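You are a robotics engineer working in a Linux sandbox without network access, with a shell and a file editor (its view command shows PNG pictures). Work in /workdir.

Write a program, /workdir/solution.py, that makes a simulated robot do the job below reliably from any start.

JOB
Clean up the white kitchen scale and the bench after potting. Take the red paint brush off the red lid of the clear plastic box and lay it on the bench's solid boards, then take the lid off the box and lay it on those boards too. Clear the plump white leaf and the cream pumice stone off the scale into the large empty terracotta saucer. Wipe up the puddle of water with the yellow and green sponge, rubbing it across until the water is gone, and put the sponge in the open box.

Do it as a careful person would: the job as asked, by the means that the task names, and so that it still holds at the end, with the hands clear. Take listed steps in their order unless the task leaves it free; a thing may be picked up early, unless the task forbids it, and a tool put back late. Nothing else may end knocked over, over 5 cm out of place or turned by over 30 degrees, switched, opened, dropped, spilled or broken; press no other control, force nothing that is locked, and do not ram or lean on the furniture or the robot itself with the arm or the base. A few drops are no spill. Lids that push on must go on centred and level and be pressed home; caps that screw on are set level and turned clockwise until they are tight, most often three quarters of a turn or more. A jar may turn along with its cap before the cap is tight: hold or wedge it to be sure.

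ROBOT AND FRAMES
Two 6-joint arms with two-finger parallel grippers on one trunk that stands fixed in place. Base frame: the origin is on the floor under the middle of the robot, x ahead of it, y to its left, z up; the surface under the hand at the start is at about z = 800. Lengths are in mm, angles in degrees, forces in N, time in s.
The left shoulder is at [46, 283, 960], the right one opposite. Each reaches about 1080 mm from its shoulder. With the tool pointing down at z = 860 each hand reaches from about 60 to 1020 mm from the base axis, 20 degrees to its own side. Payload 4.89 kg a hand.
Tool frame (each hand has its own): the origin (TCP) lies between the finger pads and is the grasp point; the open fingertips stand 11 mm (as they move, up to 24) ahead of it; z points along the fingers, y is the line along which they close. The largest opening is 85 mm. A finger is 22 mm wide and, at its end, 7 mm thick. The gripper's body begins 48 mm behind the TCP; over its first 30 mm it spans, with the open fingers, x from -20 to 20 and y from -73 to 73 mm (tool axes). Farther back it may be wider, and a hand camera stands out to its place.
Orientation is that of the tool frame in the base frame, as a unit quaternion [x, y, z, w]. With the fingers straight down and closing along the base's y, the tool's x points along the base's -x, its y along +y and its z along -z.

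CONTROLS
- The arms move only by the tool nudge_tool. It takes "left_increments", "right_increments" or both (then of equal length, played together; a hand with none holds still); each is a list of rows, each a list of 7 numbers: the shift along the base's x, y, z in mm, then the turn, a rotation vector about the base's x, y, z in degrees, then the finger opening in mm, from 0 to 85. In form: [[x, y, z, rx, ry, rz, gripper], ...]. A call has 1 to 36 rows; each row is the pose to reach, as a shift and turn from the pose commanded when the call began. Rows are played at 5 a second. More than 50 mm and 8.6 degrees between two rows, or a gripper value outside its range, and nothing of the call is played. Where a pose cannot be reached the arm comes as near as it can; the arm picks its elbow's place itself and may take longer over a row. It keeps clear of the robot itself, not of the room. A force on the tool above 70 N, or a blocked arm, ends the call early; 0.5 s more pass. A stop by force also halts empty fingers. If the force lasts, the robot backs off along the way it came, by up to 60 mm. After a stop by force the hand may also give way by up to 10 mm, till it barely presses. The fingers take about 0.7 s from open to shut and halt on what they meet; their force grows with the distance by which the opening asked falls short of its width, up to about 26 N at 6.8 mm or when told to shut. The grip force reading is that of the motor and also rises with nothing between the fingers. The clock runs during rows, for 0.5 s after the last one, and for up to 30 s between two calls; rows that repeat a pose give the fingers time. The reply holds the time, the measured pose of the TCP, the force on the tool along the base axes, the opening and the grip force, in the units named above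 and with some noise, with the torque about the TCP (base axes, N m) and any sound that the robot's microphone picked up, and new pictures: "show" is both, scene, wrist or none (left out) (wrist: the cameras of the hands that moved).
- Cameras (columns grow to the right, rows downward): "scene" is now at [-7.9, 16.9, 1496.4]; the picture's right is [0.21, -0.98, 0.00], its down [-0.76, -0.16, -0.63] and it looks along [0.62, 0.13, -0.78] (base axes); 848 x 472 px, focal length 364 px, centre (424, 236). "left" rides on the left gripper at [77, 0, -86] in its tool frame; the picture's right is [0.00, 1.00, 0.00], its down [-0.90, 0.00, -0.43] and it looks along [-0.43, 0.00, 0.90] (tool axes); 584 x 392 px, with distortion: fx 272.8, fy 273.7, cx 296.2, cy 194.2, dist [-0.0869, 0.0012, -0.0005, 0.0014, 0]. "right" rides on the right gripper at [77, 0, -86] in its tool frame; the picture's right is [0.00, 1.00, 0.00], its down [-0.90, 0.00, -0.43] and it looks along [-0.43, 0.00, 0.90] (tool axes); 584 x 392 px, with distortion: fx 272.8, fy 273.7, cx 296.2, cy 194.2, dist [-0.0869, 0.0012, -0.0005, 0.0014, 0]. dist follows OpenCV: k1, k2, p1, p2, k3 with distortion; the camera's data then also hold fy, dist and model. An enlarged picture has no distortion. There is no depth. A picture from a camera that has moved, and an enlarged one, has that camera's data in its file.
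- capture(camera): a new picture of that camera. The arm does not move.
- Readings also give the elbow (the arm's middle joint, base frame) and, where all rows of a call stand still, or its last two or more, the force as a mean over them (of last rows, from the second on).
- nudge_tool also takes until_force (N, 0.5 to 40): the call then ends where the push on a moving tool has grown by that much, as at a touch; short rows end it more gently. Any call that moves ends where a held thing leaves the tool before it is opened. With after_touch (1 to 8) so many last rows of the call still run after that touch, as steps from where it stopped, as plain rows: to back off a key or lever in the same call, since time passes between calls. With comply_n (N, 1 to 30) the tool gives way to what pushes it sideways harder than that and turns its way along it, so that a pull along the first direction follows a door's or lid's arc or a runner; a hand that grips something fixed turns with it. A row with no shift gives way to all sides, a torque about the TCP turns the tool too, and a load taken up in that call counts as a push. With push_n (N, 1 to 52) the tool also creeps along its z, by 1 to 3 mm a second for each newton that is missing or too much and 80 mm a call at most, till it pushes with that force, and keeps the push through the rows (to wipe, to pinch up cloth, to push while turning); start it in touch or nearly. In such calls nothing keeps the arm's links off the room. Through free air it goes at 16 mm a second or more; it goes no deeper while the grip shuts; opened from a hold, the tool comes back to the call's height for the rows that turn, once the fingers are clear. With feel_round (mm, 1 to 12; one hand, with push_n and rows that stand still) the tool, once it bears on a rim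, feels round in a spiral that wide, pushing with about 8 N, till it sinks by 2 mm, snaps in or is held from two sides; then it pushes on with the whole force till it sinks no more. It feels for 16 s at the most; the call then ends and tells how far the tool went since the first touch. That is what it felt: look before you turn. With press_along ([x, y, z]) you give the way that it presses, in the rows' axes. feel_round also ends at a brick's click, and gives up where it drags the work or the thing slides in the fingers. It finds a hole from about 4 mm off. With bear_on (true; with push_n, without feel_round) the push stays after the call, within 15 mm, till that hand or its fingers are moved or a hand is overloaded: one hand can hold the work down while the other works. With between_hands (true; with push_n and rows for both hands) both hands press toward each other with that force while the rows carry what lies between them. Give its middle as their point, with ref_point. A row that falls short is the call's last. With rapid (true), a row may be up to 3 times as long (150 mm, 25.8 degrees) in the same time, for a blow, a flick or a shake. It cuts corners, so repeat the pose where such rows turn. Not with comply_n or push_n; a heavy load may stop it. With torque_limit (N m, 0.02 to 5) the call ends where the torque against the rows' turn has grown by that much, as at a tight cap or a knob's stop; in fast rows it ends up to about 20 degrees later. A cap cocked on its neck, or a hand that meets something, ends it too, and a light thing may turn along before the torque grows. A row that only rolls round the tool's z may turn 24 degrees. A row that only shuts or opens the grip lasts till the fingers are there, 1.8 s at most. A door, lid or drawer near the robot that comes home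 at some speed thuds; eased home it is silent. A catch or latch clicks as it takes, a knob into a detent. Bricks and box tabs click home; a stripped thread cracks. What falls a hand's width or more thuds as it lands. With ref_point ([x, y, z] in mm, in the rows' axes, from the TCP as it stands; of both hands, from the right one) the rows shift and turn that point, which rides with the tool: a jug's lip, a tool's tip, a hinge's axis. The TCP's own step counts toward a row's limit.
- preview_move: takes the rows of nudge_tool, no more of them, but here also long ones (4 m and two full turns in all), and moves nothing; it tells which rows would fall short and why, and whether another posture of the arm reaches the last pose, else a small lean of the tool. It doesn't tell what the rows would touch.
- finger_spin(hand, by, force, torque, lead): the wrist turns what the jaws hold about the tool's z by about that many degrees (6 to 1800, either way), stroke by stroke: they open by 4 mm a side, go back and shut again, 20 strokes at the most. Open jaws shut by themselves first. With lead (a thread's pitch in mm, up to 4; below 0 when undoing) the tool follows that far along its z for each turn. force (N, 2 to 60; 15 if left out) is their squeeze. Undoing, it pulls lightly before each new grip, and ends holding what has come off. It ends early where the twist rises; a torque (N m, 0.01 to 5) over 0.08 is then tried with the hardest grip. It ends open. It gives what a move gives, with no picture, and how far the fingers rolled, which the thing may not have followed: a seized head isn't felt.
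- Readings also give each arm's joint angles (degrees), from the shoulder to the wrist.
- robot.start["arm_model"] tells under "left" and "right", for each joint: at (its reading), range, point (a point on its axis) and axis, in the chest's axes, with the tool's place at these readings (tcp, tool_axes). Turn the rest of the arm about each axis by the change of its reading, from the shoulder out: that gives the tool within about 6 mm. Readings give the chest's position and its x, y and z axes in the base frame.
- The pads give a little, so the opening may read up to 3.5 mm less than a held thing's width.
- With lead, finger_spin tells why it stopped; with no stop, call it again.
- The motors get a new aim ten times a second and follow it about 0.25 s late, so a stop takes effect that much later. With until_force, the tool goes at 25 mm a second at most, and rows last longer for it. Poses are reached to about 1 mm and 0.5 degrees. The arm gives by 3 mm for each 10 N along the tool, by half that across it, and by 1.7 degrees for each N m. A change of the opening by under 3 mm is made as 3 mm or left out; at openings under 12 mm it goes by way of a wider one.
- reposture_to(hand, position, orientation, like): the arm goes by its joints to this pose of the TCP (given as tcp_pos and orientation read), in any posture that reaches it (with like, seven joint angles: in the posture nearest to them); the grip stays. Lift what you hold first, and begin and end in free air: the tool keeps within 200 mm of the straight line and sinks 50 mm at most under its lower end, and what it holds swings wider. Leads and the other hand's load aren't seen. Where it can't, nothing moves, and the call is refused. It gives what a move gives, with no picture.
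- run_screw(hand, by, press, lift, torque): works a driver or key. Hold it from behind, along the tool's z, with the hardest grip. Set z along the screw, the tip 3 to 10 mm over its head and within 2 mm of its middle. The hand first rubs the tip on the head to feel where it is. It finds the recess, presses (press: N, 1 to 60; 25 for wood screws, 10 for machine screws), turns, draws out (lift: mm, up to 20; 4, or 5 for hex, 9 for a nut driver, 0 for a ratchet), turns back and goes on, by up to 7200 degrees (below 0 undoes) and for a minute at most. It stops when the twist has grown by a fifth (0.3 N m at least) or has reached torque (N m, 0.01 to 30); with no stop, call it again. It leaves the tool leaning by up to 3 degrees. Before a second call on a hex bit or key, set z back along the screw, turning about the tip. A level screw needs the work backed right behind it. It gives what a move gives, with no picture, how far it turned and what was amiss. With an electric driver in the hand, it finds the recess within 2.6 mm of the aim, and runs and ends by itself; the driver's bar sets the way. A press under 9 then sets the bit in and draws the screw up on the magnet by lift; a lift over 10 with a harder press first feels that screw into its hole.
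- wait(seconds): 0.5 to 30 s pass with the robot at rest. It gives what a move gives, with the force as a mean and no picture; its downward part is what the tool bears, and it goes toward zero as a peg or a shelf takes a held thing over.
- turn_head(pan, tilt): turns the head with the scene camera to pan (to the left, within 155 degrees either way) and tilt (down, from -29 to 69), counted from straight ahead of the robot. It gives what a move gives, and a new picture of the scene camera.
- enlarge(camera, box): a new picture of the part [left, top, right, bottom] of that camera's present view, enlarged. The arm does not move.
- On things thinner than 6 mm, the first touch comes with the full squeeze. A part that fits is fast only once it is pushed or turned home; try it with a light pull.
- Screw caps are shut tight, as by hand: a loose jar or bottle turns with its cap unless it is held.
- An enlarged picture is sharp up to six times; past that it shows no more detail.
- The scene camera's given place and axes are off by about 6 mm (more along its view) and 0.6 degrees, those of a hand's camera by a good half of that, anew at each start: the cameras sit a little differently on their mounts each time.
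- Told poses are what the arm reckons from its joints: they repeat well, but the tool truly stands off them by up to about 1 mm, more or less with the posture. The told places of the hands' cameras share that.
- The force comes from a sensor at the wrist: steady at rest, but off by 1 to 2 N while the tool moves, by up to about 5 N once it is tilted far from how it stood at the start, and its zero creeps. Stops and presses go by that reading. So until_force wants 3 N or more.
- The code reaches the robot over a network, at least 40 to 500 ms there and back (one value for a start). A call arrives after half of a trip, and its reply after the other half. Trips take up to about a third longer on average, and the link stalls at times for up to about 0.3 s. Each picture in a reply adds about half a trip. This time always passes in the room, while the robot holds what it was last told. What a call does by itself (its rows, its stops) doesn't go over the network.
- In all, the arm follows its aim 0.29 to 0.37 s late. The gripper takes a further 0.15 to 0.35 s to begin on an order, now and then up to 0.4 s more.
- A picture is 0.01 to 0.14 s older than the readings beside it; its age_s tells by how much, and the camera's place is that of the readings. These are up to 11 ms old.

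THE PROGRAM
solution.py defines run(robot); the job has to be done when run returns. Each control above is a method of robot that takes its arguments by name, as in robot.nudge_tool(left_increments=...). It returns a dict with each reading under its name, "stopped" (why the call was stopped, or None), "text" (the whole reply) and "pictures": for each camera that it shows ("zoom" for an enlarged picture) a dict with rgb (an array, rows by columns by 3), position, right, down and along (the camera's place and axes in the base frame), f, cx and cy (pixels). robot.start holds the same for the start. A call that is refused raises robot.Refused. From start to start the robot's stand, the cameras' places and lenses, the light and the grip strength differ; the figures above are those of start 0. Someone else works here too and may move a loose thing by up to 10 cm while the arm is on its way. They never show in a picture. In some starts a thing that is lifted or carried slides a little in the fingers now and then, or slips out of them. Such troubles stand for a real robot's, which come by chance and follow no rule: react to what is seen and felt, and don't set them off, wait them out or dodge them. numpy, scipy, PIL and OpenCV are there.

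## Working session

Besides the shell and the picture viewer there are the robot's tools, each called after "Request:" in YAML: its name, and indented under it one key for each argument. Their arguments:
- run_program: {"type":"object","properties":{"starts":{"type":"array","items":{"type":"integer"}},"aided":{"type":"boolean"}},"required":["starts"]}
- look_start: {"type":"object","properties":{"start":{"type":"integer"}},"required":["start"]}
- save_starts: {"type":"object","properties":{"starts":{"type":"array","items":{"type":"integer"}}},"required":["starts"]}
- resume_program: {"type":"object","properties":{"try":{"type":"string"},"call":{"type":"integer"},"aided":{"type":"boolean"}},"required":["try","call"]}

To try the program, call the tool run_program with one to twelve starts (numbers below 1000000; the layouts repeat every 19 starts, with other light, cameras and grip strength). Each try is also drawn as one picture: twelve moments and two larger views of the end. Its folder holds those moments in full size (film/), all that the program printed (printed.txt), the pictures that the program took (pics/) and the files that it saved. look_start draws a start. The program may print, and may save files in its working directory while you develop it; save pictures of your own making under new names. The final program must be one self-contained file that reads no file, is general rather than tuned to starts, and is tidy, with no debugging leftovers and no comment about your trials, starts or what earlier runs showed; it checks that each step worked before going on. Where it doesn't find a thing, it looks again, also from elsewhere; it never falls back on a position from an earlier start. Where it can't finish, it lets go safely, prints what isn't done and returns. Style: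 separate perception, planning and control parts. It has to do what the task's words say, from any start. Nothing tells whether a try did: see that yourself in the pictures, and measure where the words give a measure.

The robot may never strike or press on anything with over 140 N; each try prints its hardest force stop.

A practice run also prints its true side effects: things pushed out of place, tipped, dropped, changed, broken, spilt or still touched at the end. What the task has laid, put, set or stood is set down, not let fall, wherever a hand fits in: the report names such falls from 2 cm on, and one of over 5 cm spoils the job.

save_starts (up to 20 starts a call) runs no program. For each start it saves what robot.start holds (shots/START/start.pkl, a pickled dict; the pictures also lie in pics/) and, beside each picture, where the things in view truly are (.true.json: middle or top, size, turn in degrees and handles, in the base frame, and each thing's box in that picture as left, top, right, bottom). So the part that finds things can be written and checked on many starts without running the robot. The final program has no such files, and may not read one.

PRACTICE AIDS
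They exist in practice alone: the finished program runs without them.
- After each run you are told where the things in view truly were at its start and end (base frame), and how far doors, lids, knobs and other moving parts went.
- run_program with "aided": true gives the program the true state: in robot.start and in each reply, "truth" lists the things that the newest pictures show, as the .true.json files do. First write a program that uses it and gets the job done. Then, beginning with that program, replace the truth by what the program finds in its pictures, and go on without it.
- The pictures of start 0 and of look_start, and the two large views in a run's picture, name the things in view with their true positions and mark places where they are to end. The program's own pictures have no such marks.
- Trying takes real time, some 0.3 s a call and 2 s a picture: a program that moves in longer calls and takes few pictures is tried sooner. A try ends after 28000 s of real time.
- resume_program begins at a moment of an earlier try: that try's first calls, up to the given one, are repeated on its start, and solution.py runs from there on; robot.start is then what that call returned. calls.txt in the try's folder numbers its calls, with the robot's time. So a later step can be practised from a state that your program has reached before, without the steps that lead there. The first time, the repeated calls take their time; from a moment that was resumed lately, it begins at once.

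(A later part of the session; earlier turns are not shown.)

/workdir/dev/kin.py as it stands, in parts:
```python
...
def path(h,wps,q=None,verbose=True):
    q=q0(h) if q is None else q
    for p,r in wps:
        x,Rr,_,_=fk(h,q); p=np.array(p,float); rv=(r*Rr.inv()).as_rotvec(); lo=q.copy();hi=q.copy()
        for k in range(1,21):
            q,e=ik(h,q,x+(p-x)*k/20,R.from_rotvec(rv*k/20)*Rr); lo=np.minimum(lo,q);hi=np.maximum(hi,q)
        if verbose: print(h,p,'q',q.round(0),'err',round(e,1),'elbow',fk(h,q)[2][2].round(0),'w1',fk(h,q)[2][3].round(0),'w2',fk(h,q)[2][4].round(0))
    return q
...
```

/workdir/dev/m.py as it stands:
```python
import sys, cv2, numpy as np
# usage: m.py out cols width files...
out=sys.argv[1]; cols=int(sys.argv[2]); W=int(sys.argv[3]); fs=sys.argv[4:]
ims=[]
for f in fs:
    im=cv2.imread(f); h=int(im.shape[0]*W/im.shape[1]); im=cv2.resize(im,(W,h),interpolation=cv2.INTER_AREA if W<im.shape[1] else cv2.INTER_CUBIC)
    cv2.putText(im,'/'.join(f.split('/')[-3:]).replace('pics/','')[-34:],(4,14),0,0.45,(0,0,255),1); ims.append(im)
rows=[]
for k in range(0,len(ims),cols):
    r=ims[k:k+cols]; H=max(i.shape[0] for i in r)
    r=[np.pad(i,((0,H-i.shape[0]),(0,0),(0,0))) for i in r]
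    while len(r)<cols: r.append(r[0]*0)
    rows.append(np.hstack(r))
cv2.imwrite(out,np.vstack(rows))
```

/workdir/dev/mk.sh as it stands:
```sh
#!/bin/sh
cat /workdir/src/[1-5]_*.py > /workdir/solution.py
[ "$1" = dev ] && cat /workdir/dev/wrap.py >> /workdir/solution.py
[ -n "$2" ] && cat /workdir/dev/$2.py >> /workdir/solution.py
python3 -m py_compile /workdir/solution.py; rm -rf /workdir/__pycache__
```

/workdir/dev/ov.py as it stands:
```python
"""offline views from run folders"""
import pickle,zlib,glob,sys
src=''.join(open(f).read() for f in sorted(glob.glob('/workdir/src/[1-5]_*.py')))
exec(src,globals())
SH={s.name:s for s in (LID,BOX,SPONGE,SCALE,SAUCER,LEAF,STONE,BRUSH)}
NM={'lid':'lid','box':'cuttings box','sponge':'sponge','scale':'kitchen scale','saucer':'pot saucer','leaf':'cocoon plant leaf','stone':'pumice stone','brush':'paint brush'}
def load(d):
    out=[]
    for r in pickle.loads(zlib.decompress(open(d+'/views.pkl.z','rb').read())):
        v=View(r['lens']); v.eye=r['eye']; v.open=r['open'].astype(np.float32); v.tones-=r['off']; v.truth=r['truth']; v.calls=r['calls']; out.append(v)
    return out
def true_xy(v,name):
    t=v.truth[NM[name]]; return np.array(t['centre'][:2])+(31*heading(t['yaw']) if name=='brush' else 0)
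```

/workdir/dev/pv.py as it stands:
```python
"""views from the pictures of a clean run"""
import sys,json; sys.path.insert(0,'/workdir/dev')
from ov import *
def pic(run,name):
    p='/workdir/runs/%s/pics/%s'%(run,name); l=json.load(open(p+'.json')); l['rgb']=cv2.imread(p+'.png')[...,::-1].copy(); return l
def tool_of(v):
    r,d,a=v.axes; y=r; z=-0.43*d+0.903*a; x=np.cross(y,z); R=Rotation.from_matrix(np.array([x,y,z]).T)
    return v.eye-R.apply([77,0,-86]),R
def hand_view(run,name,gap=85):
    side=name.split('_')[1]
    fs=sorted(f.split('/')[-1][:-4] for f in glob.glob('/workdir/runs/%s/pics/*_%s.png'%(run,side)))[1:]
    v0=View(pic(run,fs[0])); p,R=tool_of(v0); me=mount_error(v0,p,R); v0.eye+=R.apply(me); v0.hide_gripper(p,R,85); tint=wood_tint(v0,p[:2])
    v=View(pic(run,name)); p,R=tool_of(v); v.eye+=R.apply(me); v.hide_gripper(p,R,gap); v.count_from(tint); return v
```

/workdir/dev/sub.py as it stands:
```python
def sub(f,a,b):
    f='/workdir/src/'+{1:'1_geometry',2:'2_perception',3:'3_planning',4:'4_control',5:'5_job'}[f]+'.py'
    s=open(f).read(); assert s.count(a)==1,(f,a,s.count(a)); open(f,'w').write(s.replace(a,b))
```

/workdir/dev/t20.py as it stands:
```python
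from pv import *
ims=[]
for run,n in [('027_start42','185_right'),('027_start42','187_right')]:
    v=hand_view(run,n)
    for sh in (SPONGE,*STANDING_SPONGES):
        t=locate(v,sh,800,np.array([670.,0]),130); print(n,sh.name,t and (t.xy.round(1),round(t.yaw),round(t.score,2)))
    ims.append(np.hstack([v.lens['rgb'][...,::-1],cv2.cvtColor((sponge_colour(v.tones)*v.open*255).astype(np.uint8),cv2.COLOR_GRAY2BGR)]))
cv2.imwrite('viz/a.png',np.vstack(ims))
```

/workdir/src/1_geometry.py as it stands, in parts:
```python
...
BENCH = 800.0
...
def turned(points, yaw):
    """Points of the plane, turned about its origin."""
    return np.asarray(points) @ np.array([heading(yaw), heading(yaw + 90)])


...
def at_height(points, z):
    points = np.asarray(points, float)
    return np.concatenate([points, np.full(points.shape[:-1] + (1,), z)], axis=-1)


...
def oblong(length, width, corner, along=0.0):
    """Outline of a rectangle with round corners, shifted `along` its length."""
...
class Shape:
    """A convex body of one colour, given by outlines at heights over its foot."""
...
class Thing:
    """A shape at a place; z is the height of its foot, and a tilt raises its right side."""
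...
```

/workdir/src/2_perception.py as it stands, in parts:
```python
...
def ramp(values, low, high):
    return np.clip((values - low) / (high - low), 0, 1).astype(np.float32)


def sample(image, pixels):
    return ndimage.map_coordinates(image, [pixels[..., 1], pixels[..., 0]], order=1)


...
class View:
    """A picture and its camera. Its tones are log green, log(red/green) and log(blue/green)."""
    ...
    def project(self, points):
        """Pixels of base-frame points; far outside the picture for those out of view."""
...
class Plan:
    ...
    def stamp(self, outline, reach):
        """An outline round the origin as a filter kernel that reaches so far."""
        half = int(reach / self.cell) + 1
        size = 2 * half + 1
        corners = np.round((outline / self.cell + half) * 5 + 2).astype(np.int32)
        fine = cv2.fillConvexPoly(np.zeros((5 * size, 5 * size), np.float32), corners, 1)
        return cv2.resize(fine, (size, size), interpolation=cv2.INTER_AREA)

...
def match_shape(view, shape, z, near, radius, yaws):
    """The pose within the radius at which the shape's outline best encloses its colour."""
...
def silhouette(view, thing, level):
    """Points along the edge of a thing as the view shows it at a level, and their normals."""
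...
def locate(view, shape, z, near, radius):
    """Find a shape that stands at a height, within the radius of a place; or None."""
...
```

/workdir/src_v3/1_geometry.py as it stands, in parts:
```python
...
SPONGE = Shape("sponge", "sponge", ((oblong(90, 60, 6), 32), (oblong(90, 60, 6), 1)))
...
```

```bash
cd /workdir && python3 - <<'E'
import sys; sys.path.insert(0,'dev'); from sub import sub
sub(2,'''def match_shape(view, shape, z, near, radius, yaws):
    """The pose within the radius at which the shape's outline best encloses its colour."""
    body, level = shape.layers[0]
    width = np.ptp(body, axis=0).min()
    border = np.clip(width / 4, 5, 14)
    reach = np.linalg.norm(shape.outline, axis=1).max() + border
''','''def match_shape(view, shape, z, near, radius, yaws):
    """The pose within the radius at which the shape's outline best encloses its colour."""
    body, level = shape.layers[0]
    width = np.ptp(body, axis=0).min()
    border = np.clip(width / 4, 5, 14)
    bodies = [silhouette(view, Thing(shape, near, yaw, z), z + level)[0] - near if shape.tall
              else turned(body, yaw) for yaw in yaws]
    reach = np.linalg.norm(np.vstack([shape.outline, *bodies]), axis=1).max() + border
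''')
sub(2,'''    for yaw in yaws:
        inside = plan.stamp(turned(body, yaw), reach)
''','''    for yaw, body in zip(yaws, bodies):
        inside = plan.stamp(body, reach)
''')
sub(1,'''    pale: bool = False      # its colour is faint, so the shade round it must be seen as well
''','''    pale: bool = False      # its colour is faint, so the shade round it must be seen as well
    tall: bool = False      # its sides widen its picture
''')
sub(1,'''SPONGE = Shape("sponge", "sponge", ((oblong(90, 60, 6), 32), (oblong(90, 60, 6), 1)))
STANDING_SPONGES = tuple(
    Shape("standing sponge", "sponge", ((oblong(length, 32, 6), height), (oblong(length, 32, 6), 1)))
    for length, height in ((90, 60), (60, 90)))
''','''SPONGE, *STANDING_SPONGES = (
    Shape("sponge", "sponge", ((oblong(*foot, 6), height), (oblong(*foot, 6), 1)), tall=True)
    for foot, height in (((90, 60), 32), ((90, 32), 60), ((60, 32), 90)))
''')
E
cat dev/sub.py; python3 dev/t20.py; grep -l "standing sponge.*yaw" runs/*/log.txt | head; grep -h "true sponge" runs/024*/log.txt | awk '$NF>20' | head -20
```

```text
def sub(f,a,b):
    f='/workdir/src/'+{1:'1_geometry',2:'2_perception',3:'3_planning',4:'4_control',5:'5_job'}[f]+'.py'
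    s=open(f).read(); assert s.count(a)==1,(f,a,s.count(a)); open(f,'w').write(s.replace(a,b))
185_right sponge (array([672.8,   0.7]), 0, 0.93)
185_right sponge (array([659.5, -10.5]), 0, 0.56)
185_right sponge (array([659.7,  -6.3]), 0, 0.58)
187_right sponge (array([670.9,   0.7]), 0, 0.66)
187_right sponge (array([585. ,   1.7]), 3, 0.47)
187_right sponge None
runs/022_start14/log.txt
runs/022_start2/log.txt
runs/022_start5/log.txt
runs/024_start23/log.txt
      true sponge [670.0, 0.0, 816.0] -> [666.0, 12.0, 816.0] None None
      true sponge [666.0, 13.0, 816.0] -> [663.0, 31.0, 816.0] None None
      true sponge [666.0, 31.0, 816.0] -> [667.0, 31.0, 830.0] None None
      true sponge [667.0, 31.0, 830.0] -> [746.0, -22.0, 816.0] None None
      true sponge [749.0, -23.0, 816.0] -> [750.0, -23.0, 829.0] None None
      true sponge [750.0, -23.0, 829.0] -> [849.0, -62.0, 829.0] None None
      true sponge [849.0, -62.0, 829.0] -> [849.0, -62.0, 816.0] None None
      true sponge [849.0, -62.0, 816.0] -> [850.0, 61.0, 817.0] None None
      true sponge [850.0, 61.0, 817.0] -> [849.0, -60.0, 816.0] None None
      true sponge [849.0, -60.0, 816.0] -> [850.0, 62.0, 817.0] None None
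      true sponge [850.0, 62.0, 817.0] -> [849.0, -60.0, 816.0] None None
      true sponge [849.0, -60.0, 816.0] -> [849.0, -63.0, 828.0] None None
      true sponge [849.0, -63.0, 828.0] -> [863.0, -63.0, 828.0] None None
      true sponge [863.0, -63.0, 828.0] -> [863.0, -62.0, 816.0] None None
      true sponge [863.0, -62.0, 816.0] -> [864.0, 62.0, 817.0] None None
      true sponge [864.0, 62.0, 817.0] -> [863.0, -60.0, 816.0] None None
      true sponge [863.0, -60.0, 816.0] -> [864.0, 61.0, 817.0] None None
      true sponge [864.0, 61.0, 817.0] -> [863.0, -60.0, 816.0] None None
      true sponge [863.0, -60.0, 816.0] -> [863.0, -63.0, 829.0] None None
      true sponge [863.0, -63.0, 829.0] -> [866.0, -124.0, 829.0] None None
```

```bash
cd /workdir && python3 - <<'E'
import sys; sys.path.insert(0,'dev'); from sub import sub
sub(5,'''        if shape is SPONGE:
            yield from''','''        if shape is SPONGE and view.eye[2] > BENCH + 200:
            yield from''')
E
cat > dev/scores.py <<'E'
import sys,re,collections,numpy as np
G=collections.defaultdict(list)
for f in sys.argv[1:]:
    for i,l in enumerate(open(f+'/log.txt')):
        m=re.match(r'\s+LOC (\w+) \[.*z (\d+) s ([\d.]+) ?(?:err \[\s*(\S+)\s+(\S+?)\s*\] (\S+))?',l)
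        if m: G[m[1],m[2]].append((float(m[3]),np.hypot(float(m[4]),float(m[5])) if m[4] else -1,f[5:],i+1))
for k,v in sorted(G.items()):
    s=np.array([r[0] for r in v]); e=np.array([r[1] for r in v])
    print(k,len(v),np.percentile(s,[0,5,20,50]).round(2),v[s.argmin()][2:],'err',np.percentile(e,[50,95,100]).round(1),v[e.argmax()][2:])
E
python3 dev/scores.py runs/019* runs/023*
cat > dev/t21.py <<'E'
from ov import *
for d in sorted(glob.glob('runs/019*'))+sorted(glob.glob('runs/023*')):
    for k,v in enumerate(load(d)):
        if any(c[0]=='sponge' for c in v.calls) and v.eye[2]<1000:
            xy=true_xy(v,'sponge'); g=np.stack(np.meshgrid(np.linspace(-35,35,9),np.linspace(-22,22,7)),-1).reshape(-1,2)
            px=v.project(at_height(xy+g,832)); y=v.project(np.array([[xy[0]-45,xy[1]+a,z] for a in (-15,0,15) for z in (806,812,818)]))
            t=locate(v,SPONGE,800,xy,130)
            print(d[5:],k,'top',[np.median(sample(v.tones[...,i],px)).round(2) for i in range(3)],'side',[np.median(sample(v.tones[...,i],y)).round(2) for i in range(3)],t and round(t.score,2))
E
python3 dev/t21.py | sed 's/np.float32//g'
```

```text
('box', '800') 49 [0.42 0.42 0.45 0.67] ('023_start21', 188) err [  1.4 450.8 453.8] ('023_start21', 316)
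('brush', '800') 38 [0.49 0.85 0.9  0.9 ] ('023_start19', 60) err [2.5 3.5 5.2] ('023_start19', 60)
('brush', '868') 54 [0.63 0.71 0.74 0.83] ('019_start11', 18) err [1.4 3.4 3.5] ('019_start12', 21)
('leaf', '800') 21 [0.53 0.62 0.67 0.72] ('019_start7', 100) err [ 8.5 11.6 12.3] ('019_start10', 100)
('leaf', '804') 11 [0.84 0.84 0.85 0.85] ('019_start13', 120) err [1.6 2.1 2.3] ('019_start16', 124)
('leaf', '818') 22 [0.41 0.55 0.58 0.66] ('019_start7', 101) err [1.4 2.9 3.3] ('019_start15', 101)
('lid', '805') 179 [0.41 0.45 0.48 0.75] ('023_start21', 202) err [  4.4  78.  108.9] ('023_start22', 204)
('lid', '851') 110 [0.56 0.63 0.7  0.83] ('019_start13', 50) err [ 1.  16.  20.6] ('019_start11', 4)
('saucer', '800') 84 [0.65 0.7  0.75 0.85] ('019_start3', 7) err [ 1.3 20.6 24. ] ('019_start7', 7)
('scale', '800') 58 [0.64 0.73 0.77 0.94] ('023_start21', 6) err [ 2.1 21.6 23.9] ('019_start11', 6)
('sponge', '800') 81 [0.42 0.43 0.44 0.53] ('019_start2', 330) err [ 15.2 604.8 615.9] ('019_start2', 310)
('sponge', '804') 10 [0.7  0.78 0.89 0.9 ] ('019_start6', 231) err [1.3 3.1 4. ] ('019_start6', 231)
('stone', '800') 10 [0.83 0.83 0.85 0.88] ('019_start16', 96) err [1.6 6.  6.5] ('019_start16', 96)
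('stone', '804') 11 [0.83 0.84 0.85 0.88] ('019_start10', 160) err [2.9 3.8 4.1] ('019_start10', 160)
('stone', '818') 33 [0.48 0.5  0.68 0.8 ] ('019_start7', 136) err [2.8 3.9 5.1] ('019_start10', 138)
019_start10 28 top [(-0.61), (-0.39), (-0.14)] side [(-0.28), (0.06), (-0.59)] 0.85
019_start11 28 top [(-0.42), (-0.4), (-0.15)] side [(-0.3), (0.05), (-0.6)] 0.86
019_start12 28 top [(-0.6), (-0.38), (-0.14)] side [(-0.29), (0.07), (-0.6)] 0.83
019_start13 28 top [(-0.6), (-0.39), (-0.13)] side [(-0.29), (0.04), (-0.54)] 0.8
019_start15 28 top [(-0.63), (-0.39), (-0.14)] side [(-0.32), (0.07), (-0.62)] 0.84
019_start16 28 top [(-0.59), (-0.41), (-0.15)] side [(-0.13), (0.02), (-0.53)] 0.84
019_start2 28 top [(-0.64), (-0.41), (-0.14)] side [(-0.27), (0.06), (-0.58)] 0.85
019_start2 97 top [(-0.29), (0.02), (-0.35)] side [(-0.2), (-0.04), (0.04)] 0.48
019_start2 98 top [(-0.29), (0.0), (-0.33)] side [(-0.16), (-0.04), (0.04)] 0.43
019_start2 101 top [(-0.29), (0.03), (-0.34)] side [(-0.2), (-0.05), (0.04)] 0.47
019_start2 102 top [(-0.28), (0.01), (-0.3)] side [(-0.16), (-0.04), (0.04)] 0.44
019_start2 105 top [(-0.3), (0.02), (-0.34)] side [(-0.19), (-0.04), (0.04)] 0.47
019_start2 107 top [(-0.33), (0.03), (-0.35)] side [(-0.21), (-0.04), (0.04)] 0.48
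019_start2 108 top [(-0.27), (0.01), (-0.3)] side [(-0.16), (-0.04), (0.04)] 0.43
019_start2 111 top [(-0.29), (0.02), (-0.33)] side [(-0.19), (-0.04), (0.04)] 0.47
019_start2 112 top [(-0.29), (0.0), (-0.3)] side [(-0.17), (-0.04), (0.04)] 0.43
019_start2 114 top [(-0.31), (0.02), (-0.34)] side [(-0.21), (-0.05), (0.04)] 0.48
019_start2 117 top [(-0.29), (0.02), (-0.34)] side [(-0.2), (-0.04), (0.04)] 0.47
019_start2 118 top [(-0.3), (0.01), (-0.31)] side [(-0.17), (-0.04), (0.04)] 0.47
019_start2 119 top [(-0.57), (0.05), (-0.5)] side [(-0.08), (-0.06), (0.06)] 0.54
019_start2 120 top [(-0.75), (-0.14), (-0.19)] side [(-0.32), (0.09), (-0.6)] 0.41
019_start3 28 top [(-0.64), (-0.38), (-0.15)] side [(-0.3), (0.06), (-0.6)] 0.83
019_start6 28 top [(-0.61), (-0.39), (-0.14)] side [(-0.21), (0.06), (-0.57)] 0.84
019_start7 29 top [(-0.62), (-0.39), (-0.14)] side [(-0.35), (0.08), (-0.63)] 0.85
019_start9 28 top [(-0.63), (-0.4), (-0.15)] side [(-0.37), (0.06), (-0.6)] 0.86
```

```bash
cd /workdir && ls shots | tr '\n' ' '; ls shots/0 shots/0/pics 2>/dev/null; cat >> dev/t20.py <<'E'
xy=np.array([670.,0]); g=np.stack(np.meshgrid(np.linspace(-35,35,9),np.linspace(-22,22,7)),-1).reshape(-1,2)
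px=v.project(at_height(xy+g,832)); y=v.project(np.array([[xy[0]-45,xy[1]+a,z] for a in (-15,0,15) for z in (806,812,818)]))
print([np.median(sample(v.tones[...,i],px)).round(2) for i in range(3)],'side',[np.median(sample(v.tones[...,i],y)).round(2) for i in range(3)])
E
python3 dev/t20.py | tail -1
```

```text
0 1 10 11 12 13 14 15 16 17 18 2 3 4 5 6 7 8 9 shots/0:
pics
start.pkl

shots/0/pics:
000_left.json
000_left.png
000_left.true.json
000_right.json
000_right.png
000_right.true.json
000_scene.json
000_scene.png
000_scene.true.json
[np.float32(-0.5), np.float32(-0.31), np.float32(-0.07)] side [np.float32(-0.47), np.float32(0.07), np.float32(-0.6)]
```

Request:
save_starts:
  starts: [1000,1001,1002,1003,1004,1005,1006,1007,1008,1009,1010,1011,1012,1013,1014,1015,1016,1017,1018,1019]

```text
shots/1000: start.pkl, pics/000_scene.true.json, pics/000_right.true.json, pics/000_left.true.json
shots/1001: start.pkl, pics/000_scene.true.json, pics/000_right.true.json, pics/000_left.true.json
shots/1002: start.pkl, pics/000_scene.true.json, pics/000_right.true.json, pics/000_left.true.json
shots/1003: start.pkl, pics/000_scene.true.json, pics/000_right.true.json, pics/000_left.true.json
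shots/1004: start.pkl, pics/000_scene.true.json, pics/000_right.true.json, pics/000_left.true.json
shots/1005: start.pkl, pics/000_scene.true.json, pics/000_right.true.json, pics/000_left.true.json
shots/1006: start.pkl, pics/000_scene.true.json, pics/000_right.true.json, pics/000_left.true.json
shots/1007: start.pkl, pics/000_scene.true.json, pics/000_right.true.json, pics/000_left.true.json
shots/1008: start.pkl, pics/000_scene.true.json, pics/000_right.true.json, pics/000_left.true.json
shots/1009: start.pkl, pics/000_scene.true.json, pics/000_right.true.json, pics/000_left.true.json
shots/1010: start.pkl, pics/000_scene.true.json, pics/000_right.true.json, pics/000_left.true.json
shots/1011: start.pkl, pics/000_scene.true.json, pics/000_right.true.json, pics/000_left.true.json
shots/1012: start.pkl, pics/000_scene.true.json, pics/000_right.true.json, pics/000_left.true.json
shots/1013: start.pkl, pics/000_scene.true.json, pics/000_right.true.json, pics/000_left.true.json
shots/1014: start.pkl, pics/000_scene.true.json, pics/000_right.true.json, pics/000_left.true.json
shots/1015: start.pkl, pics/000_scene.true.json, pics/000_right.true.json, pics/000_left.true.json
shots/1016: start.pkl, pics/000_scene.true.json, pics/000_right.true.json, pics/000_left.true.json
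shots/1017: start.pkl, pics/000_scene.true.json, pics/000_right.true.json, pics/000_left.true.json
shots/1018: start.pkl, pics/000_scene.true.json, pics/000_right.true.json, pics/000_left.true.json
shots/1019: start.pkl, pics/000_scene.true.json, pics/000_right.true.json, pics/000_left.true.json
```

Request:
save_starts:
  starts: [1020,1021,1022,1023,1024,1025,1026,1027,1028,1029,1030,1031,1032,1033,1034,1035,1036,1037,1038,1039]

```text
shots/1020: start.pkl, pics/000_scene.true.json, pics/000_right.true.json, pics/000_left.true.json
shots/1021: start.pkl, pics/000_scene.true.json, pics/000_right.true.json, pics/000_left.true.json
shots/1022: start.pkl, pics/000_scene.true.json, pics/000_right.true.json, pics/000_left.true.json
shots/1023: start.pkl, pics/000_scene.true.json, pics/000_right.true.json, pics/000_left.true.json
shots/1024: start.pkl, pics/000_scene.true.json, pics/000_right.true.json, pics/000_left.true.json
shots/1025: start.pkl, pics/000_scene.true.json, pics/000_right.true.json, pics/000_left.true.json
shots/1026: start.pkl, pics/000_scene.true.json, pics/000_right.true.json, pics/000_left.true.json
shots/1027: start.pkl, pics/000_scene.true.json, pics/000_right.true.json, pics/000_left.true.json
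shots/1028: start.pkl, pics/000_scene.true.json, pics/000_right.true.json, pics/000_left.true.json
shots/1029: start.pkl, pics/000_scene.true.json, pics/000_right.true.json, pics/000_left.true.json
shots/1030: start.pkl, pics/000_scene.true.json, pics/000_right.true.json, pics/000_left.true.json
shots/1031: start.pkl, pics/000_scene.true.json, pics/000_right.true.json, pics/000_left.true.json
shots/1032: start.pkl, pics/000_scene.true.json, pics/000_right.true.json, pics/000_left.true.json
shots/1033: start.pkl, pics/000_scene.true.json, pics/000_right.true.json, pics/000_left.true.json
shots/1034: start.pkl, pics/000_scene.true.json, pics/000_right.true.json, pics/000_left.true.json
shots/1035: start.pkl, pics/000_scene.true.json, pics/000_right.true.json, pics/000_left.true.json
shots/1036: start.pkl, pics/000_scene.true.json, pics/000_right.true.json, pics/000_left.true.json
shots/1037: start.pkl, pics/000_scene.true.json, pics/000_right.true.json, pics/000_left.true.json
shots/1038: start.pkl, pics/000_scene.true.json, pics/000_right.true.json, pics/000_left.true.json
shots/1039: start.pkl, pics/000_scene.true.json, pics/000_right.true.json, pics/000_left.true.json
```

Request:
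save_starts:
  starts: [1040,1041,1042,1043,1044,1045,1046,1047,1048,1049,1050,1051,1052,1053,1054,1055,1056,1057,1058,1059]

```text
shots/1040: start.pkl, pics/000_scene.true.json, pics/000_right.true.json, pics/000_left.true.json
shots/1041: start.pkl, pics/000_scene.true.json, pics/000_right.true.json, pics/000_left.true.json
shots/1042: start.pkl, pics/000_scene.true.json, pics/000_right.true.json, pics/000_left.true.json
shots/1043: start.pkl, pics/000_scene.true.json, pics/000_right.true.json, pics/000_left.true.json
shots/1044: start.pkl, pics/000_scene.true.json, pics/000_right.true.json, pics/000_left.true.json
shots/1045: start.pkl, pics/000_scene.true.json, pics/000_right.true.json, pics/000_left.true.json
shots/1046: start.pkl, pics/000_scene.true.json, pics/000_right.true.json, pics/000_left.true.json
shots/1047: start.pkl, pics/000_scene.true.json, pics/000_right.true.json, pics/000_left.true.json
shots/1048: start.pkl, pics/000_scene.true.json, pics/000_right.true.json, pics/000_left.true.json
shots/1049: start.pkl, pics/000_scene.true.json, pics/000_right.true.json, pics/000_left.true.json
shots/1050: start.pkl, pics/000_scene.true.json, pics/000_right.true.json, pics/000_left.true.json
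shots/1051: start.pkl, pics/000_scene.true.json, pics/000_right.true.json, pics/000_left.true.json
shots/1052: start.pkl, pics/000_scene.true.json, pics/000_right.true.json, pics/000_left.true.json
shots/1053: start.pkl, pics/000_scene.true.json, pics/000_right.true.json, pics/000_left.true.json
shots/1054: start.pkl, pics/000_scene.true.json, pics/000_right.true.json, pics/000_left.true.json
shots/1055: start.pkl, pics/000_scene.true.json, pics/000_right.true.json, pics/000_left.true.json
shots/1056: start.pkl, pics/000_scene.true.json, pics/000_right.true.json, pics/000_left.true.json
shots/1057: start.pkl, pics/000_scene.true.json, pics/000_right.true.json, pics/000_left.true.json
shots/1058: start.pkl, pics/000_scene.true.json, pics/000_right.true.json, pics/000_left.true.json
shots/1059: start.pkl, pics/000_scene.true.json, pics/000_right.true.json, pics/000_left.true.json
```

Request:
save_starts:
  starts: [1060,1061,1062,1063,1064,1065,1066,1067,1068,1069,1070,1071,1072,1073,1074,1075,1076,1077,1078,1079]

```text
shots/1060: start.pkl, pics/000_scene.true.json, pics/000_right.true.json, pics/000_left.true.json
shots/1061: start.pkl, pics/000_scene.true.json, pics/000_right.true.json, pics/000_left.true.json
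shots/1062: start.pkl, pics/000_scene.true.json, pics/000_right.true.json, pics/000_left.true.json
shots/1063: start.pkl, pics/000_scene.true.json, pics/000_right.true.json, pics/000_left.true.json
shots/1064: start.pkl, pics/000_scene.true.json, pics/000_right.true.json, pics/000_left.true.json
shots/1065: start.pkl, pics/000_scene.true.json, pics/000_right.true.json, pics/000_left.true.json
shots/1066: start.pkl, pics/000_scene.true.json, pics/000_right.true.json, pics/000_left.true.json
shots/1067: start.pkl, pics/000_scene.true.json, pics/000_right.true.json, pics/000_left.true.json
shots/1068: start.pkl, pics/000_scene.true.json, pics/000_right.true.json, pics/000_left.true.json
shots/1069: start.pkl, pics/000_scene.true.json, pics/000_right.true.json, pics/000_left.true.json
shots/1070: start.pkl, pics/000_scene.true.json, pics/000_right.true.json, pics/000_left.true.json
shots/1071: start.pkl, pics/000_scene.true.json, pics/000_right.true.json, pics/000_left.true.json
shots/1072: start.pkl, pics/000_scene.true.json, pics/000_right.true.json, pics/000_left.true.json
shots/1073: start.pkl, pics/000_scene.true.json, pics/000_right.true.json, pics/000_left.true.json
shots/1074: start.pkl, pics/000_scene.true.json, pics/000_right.true.json, pics/000_left.true.json
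shots/1075: start.pkl, pics/000_scene.true.json, pics/000_right.true.json, pics/000_left.true.json
shots/1076: start.pkl, pics/000_scene.true.json, pics/000_right.true.json, pics/000_left.true.json
shots/1077: start.pkl, pics/000_scene.true.json, pics/000_right.true.json, pics/000_left.true.json
shots/1078: start.pkl, pics/000_scene.true.json, pics/000_right.true.json, pics/000_left.true.json
shots/1079: start.pkl, pics/000_scene.true.json, pics/000_right.true.json, pics/000_left.true.json
```

Request:
save_starts:
  starts: [1080,1081,1082,1083,1084,1085,1086,1087,1088,1089,1090,1091,1092,1093,1094,1095,1096,1097,1098,42]

```text
shots/1080: start.pkl, pics/000_scene.true.json, pics/000_right.true.json, pics/000_left.true.json
shots/1081: start.pkl, pics/000_scene.true.json, pics/000_right.true.json, pics/000_left.true.json
shots/1082: start.pkl, pics/000_scene.true.json, pics/000_right.true.json, pics/000_left.true.json
shots/1083: start.pkl, pics/000_scene.true.json, pics/000_right.true.json, pics/000_left.true.json
shots/1084: start.pkl, pics/000_scene.true.json, pics/000_right.true.json, pics/000_left.true.json
shots/1085: start.pkl, pics/000_scene.true.json, pics/000_right.true.json, pics/000_left.true.json
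shots/1086: start.pkl, pics/000_scene.true.json, pics/000_right.true.json, pics/000_left.true.json
shots/1087: start.pkl, pics/000_scene.true.json, pics/000_right.true.json, pics/000_left.true.json
shots/1088: start.pkl, pics/000_scene.true.json, pics/000_right.true.json, pics/000_left.true.json
shots/1089: start.pkl, pics/000_scene.true.json, pics/000_right.true.json, pics/000_left.true.json
shots/1090: start.pkl, pics/000_scene.true.json, pics/000_right.true.json, pics/000_left.true.json
shots/1091: start.pkl, pics/000_scene.true.json, pics/000_right.true.json, pics/000_left.true.json
shots/1092: start.pkl, pics/000_scene.true.json, pics/000_right.true.json, pics/000_left.true.json
shots/1093: start.pkl, pics/000_scene.true.json, pics/000_right.true.json, pics/000_left.true.json
shots/1094: start.pkl, pics/000_scene.true.json, pics/000_right.true.json, pics/000_left.true.json
shots/1095: start.pkl, pics/000_scene.true.json, pics/000_right.true.json, pics/000_left.true.json
shots/1096: start.pkl, pics/000_scene.true.json, pics/000_right.true.json, pics/000_left.true.json
shots/1097: start.pkl, pics/000_scene.true.json, pics/000_right.true.json, pics/000_left.true.json
shots/1098: start.pkl, pics/000_scene.true.json, pics/000_right.true.json, pics/000_left.true.json
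shots/42: start.pkl, pics/000_scene.true.json, pics/000_right.true.json, pics/000_left.true.json
```

```bash
cd /workdir && python3 dev/m.py viz/a.png 6 213 $(for s in $(seq 1000 1023); do echo shots/$s/pics/000_left.png shots/$s/pics/000_right.png; done); python3 -c "
import json; print([(t['name'],t.get('centre')) for t in json.load(open('shots/1000/pics/000_right.true.json'))])"
```

```text
Traceback (most recent call last):
  File "<string>", line 2, in <module>
    import json; print([(t['name'],t.get('centre')) for t in json.load(open('shots/1000/pics/000_right.true.json'))])
                         ~^^^^^^^^
TypeError: string indices must be integers, not 'str'
```

View /workdir/viz/a.png

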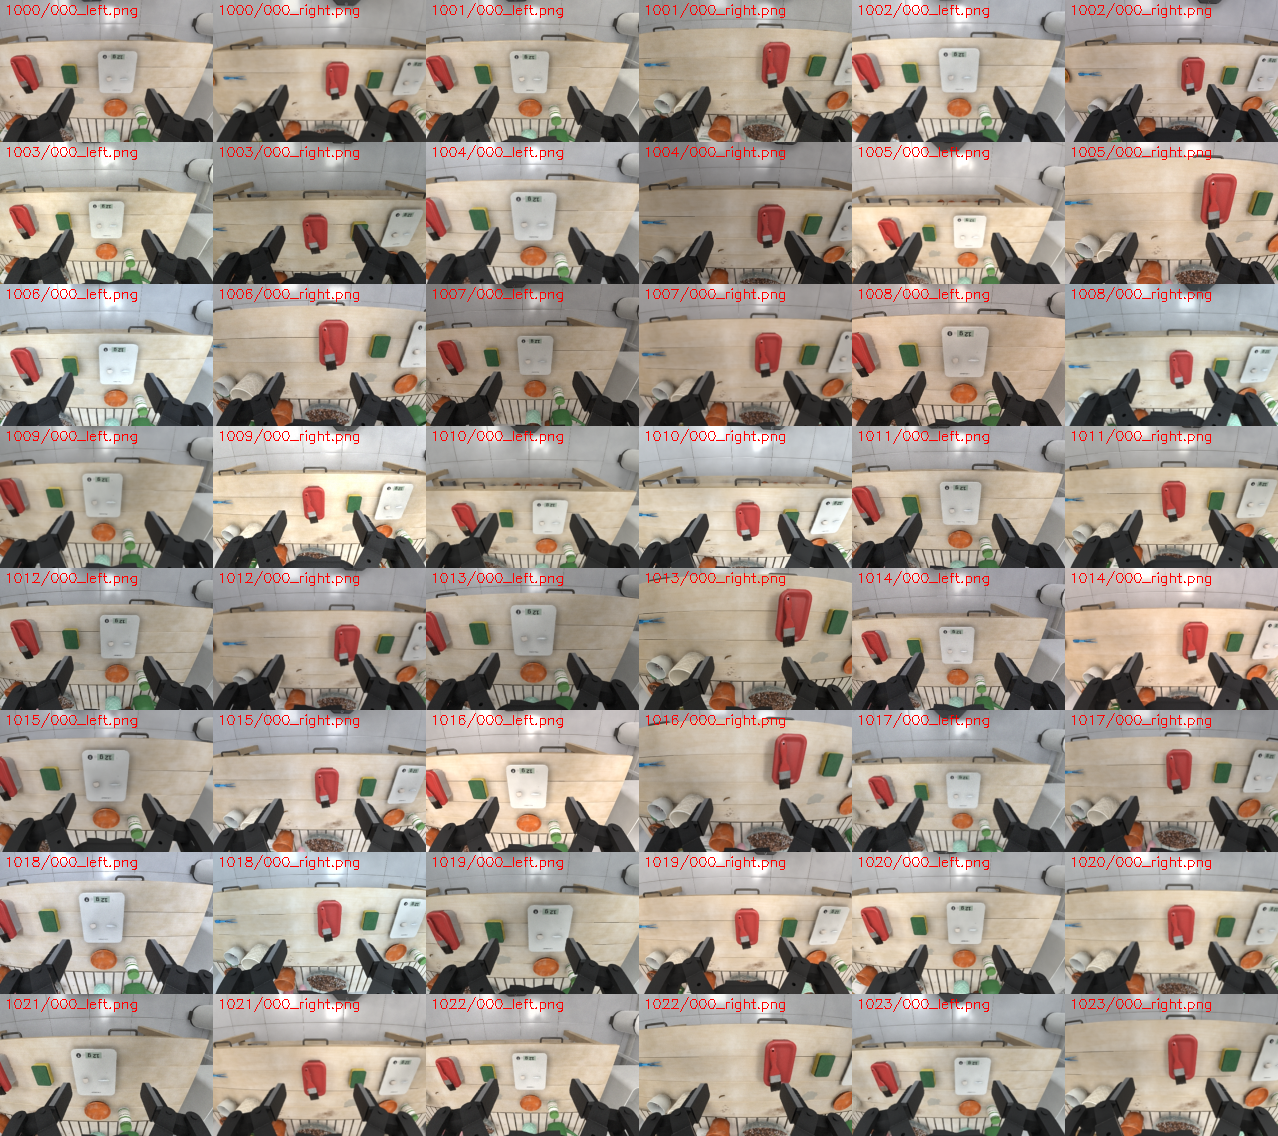

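```bash
cd /workdir && cat > dev/cams.py <<'E'
from ov import *
import os,json
rows=[]
for d in sorted(glob.glob('shots/*'),key=lambda s:int(s[6:])):
    st=pickle.load(open(d+'/start.pkl','rb'))
    for side in ('left','right','scene'):
        p=st['pictures'][side]; v=View(p); rgb=np.asarray(p['rgb'],np.float32)
        tr=json.load(open(d+'/pics/000_scene.true.json')); tr=tr if isinstance(tr,list) else next(x for x in tr.values() if isinstance(x,list))
        sp=[t for t in tr if t['name'] in('sponge','kitchen scale')]; sp=sp[0]; c=np.array(sp['centre'][:2])-([0,220] if sp['name']!='sponge' else 0)
        g=np.stack(np.meshgrid(np.linspace(-90,60,16),np.r_[np.linspace(-95,-60,5),np.linspace(60,100,5)]),-1).reshape(-1,2)
        px=v.project(at_height(c+g,800)); wood=np.array([np.percentile(sample(rgb[...,i],px),70) for i in range(3)])
        gr=rgb[...,1]; hp=gr-cv2.blur(gr,(3,3)); noise=np.median(np.abs(sample(hp,np.round(px))))/wood[1]*100
        sharp=np.percentile(np.abs(cv2.Laplacian(gr,-1)),99.7)/wood[1]
        rows.append((int(d[6:]),side,wood.max(),np.log(wood[0]/wood[1]),np.log(wood[2]/wood[1]),noise,sharp,(rgb.max(-1)>=254).mean()*100))
names=['bright','r/g','b/g','noise','sharp','clip%']
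for side in ('left','right','scene'):
    R=[r for r in rows if r[1]==side]; ids=np.array([r[0] for r in R]); A=np.array([r[2:] for r in R]); print(side)
    for k,n in enumerate(names):
        o=A[:,k].argsort(); old=A[ids<100,k]
        print('  %-7s'%n,np.percentile(A[:,k],[0,10,50,90,100]).round(2),'old',np.round([old.min(),old.max()],2),'low',ids[o[:4]],'high',ids[o[::-1][:5]],'42:',A[ids==42,k].round(2))
E
python3 dev/cams.py
```

```text
left
  bright  [170.31 191.15 209.6  236.2  253.49] old [184.98 237.62] low [1007 1081 1041 1012] high [1078 1016 1075 1035 1003] 42: [187.72]
  r/g     [-0.04  0.05  0.08  0.13  0.25] old [0.05 0.25] low [1035 1030 1059 1006] high [  15 1061 1048 1078 1008] 42: [0.05]
  b/g     [-0.22 -0.14 -0.11 -0.07 -0.03] old [-0.21 -0.06] low [1069   15 1056 1061] high [1035 1091 1018 1032 1053] 42: [-0.08]
  noise   [0.21 0.26 0.4  0.67 0.77] old [0.26 0.71] low [1086 1055 1040 1048] high [1081 1054 1028 1003 1087] 42: [0.37]
  sharp   [0.18 0.23 0.33 0.51 0.58] old [0.21 0.58] low [1056 1077 1031 1009] high [1038   11 1079    5 1008] 42: [0.34]
  clip%   [ 0.    0.    0.21  1.17 10.52] old [0.   1.28] low [3 2 6 9] high [1016 1078 1005 1035 1075] 42: [0.59]
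right
  bright  [160.75 191.69 209.2  233.56 254.64] old [160.75 245.01] low [  18 1026 1004   42] high [1009 1055    6 1034 1074] 42: [171.87]
  r/g     [-0.05  0.04  0.08  0.1   0.15] old [0.03 0.1 ] low [1047 1018 1044 1059] high [1014 1034 1054 1087 1093] 42: [0.08]
  b/g     [-0.16 -0.14 -0.11 -0.06 -0.04] old [-0.15 -0.06] low [1054    8 1087 1069] high [1047 1032 1044 1061 1059] 42: [-0.1]
  noise   [0.06 0.25 0.38 0.63 0.84] old [0.06 0.84] low [   4 1095 1028 1033] high [  12 1041 1077 1069   15] 42: [0.42]
  sharp   [0.15 0.2  0.32 0.48 0.59] old [0.18 0.52] low [1072 1000 1020 1021] high [1044 1045 1047 1061 1081] 42: [0.18]
  clip%   [ 0.    0.    0.07  1.5  16.14] old [0.   6.52] low [3 2 4 9] high [1055 1009 1043    6 1034] 42: [0.]
scene
  bright  [174.11 190.24 208.19 228.49 254.56] old [174.11 254.56] low [   1 1031    6 1050] high [  42 1054 1094 1025 1005] 42: [254.56]
  r/g     [0.   0.05 0.08 0.11 0.16] old [0.   0.14] low [  42    2 1091 1032] high [1079   11 1036 1096 1092] 42: [0.]
  b/g     [-0.16 -0.14 -0.11 -0.07 -0.03] old [-0.14 -0.04] low [1097 1094 1085 1083] high [1073   12 1091    2 1018] 42: [-0.09]
  noise   [0.36 0.47 0.64 0.88 1.07] old [0.41 1.04] low [1007 1023 1054    4] high [1008   12 1079 1052 1056] 42: [0.46]
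  sharp   [0.54 0.61 0.96 1.51 1.73] old [0.56 1.58] low [1090 1074 1053    6] high [1087 1058 1071    5   16] 42: [1.05]
  clip%   [ 0.    0.    1.47  4.68 37.5 ] old [ 0.  37.5] low [   0 1007 1021 1050] high [  42 1018 1054 1029 1025] 42: [37.5]
```

```bash
cd /workdir && python3 - <<'E'
import sys; sys.path.insert(0,'dev'); from sub import sub
sub(2,'green = ramp(-red, 0.12, 0.4)','green = ramp(-red, 0.12, 0.34)')
E
sh dev/mk.sh dev
```

```text
(no output)
```

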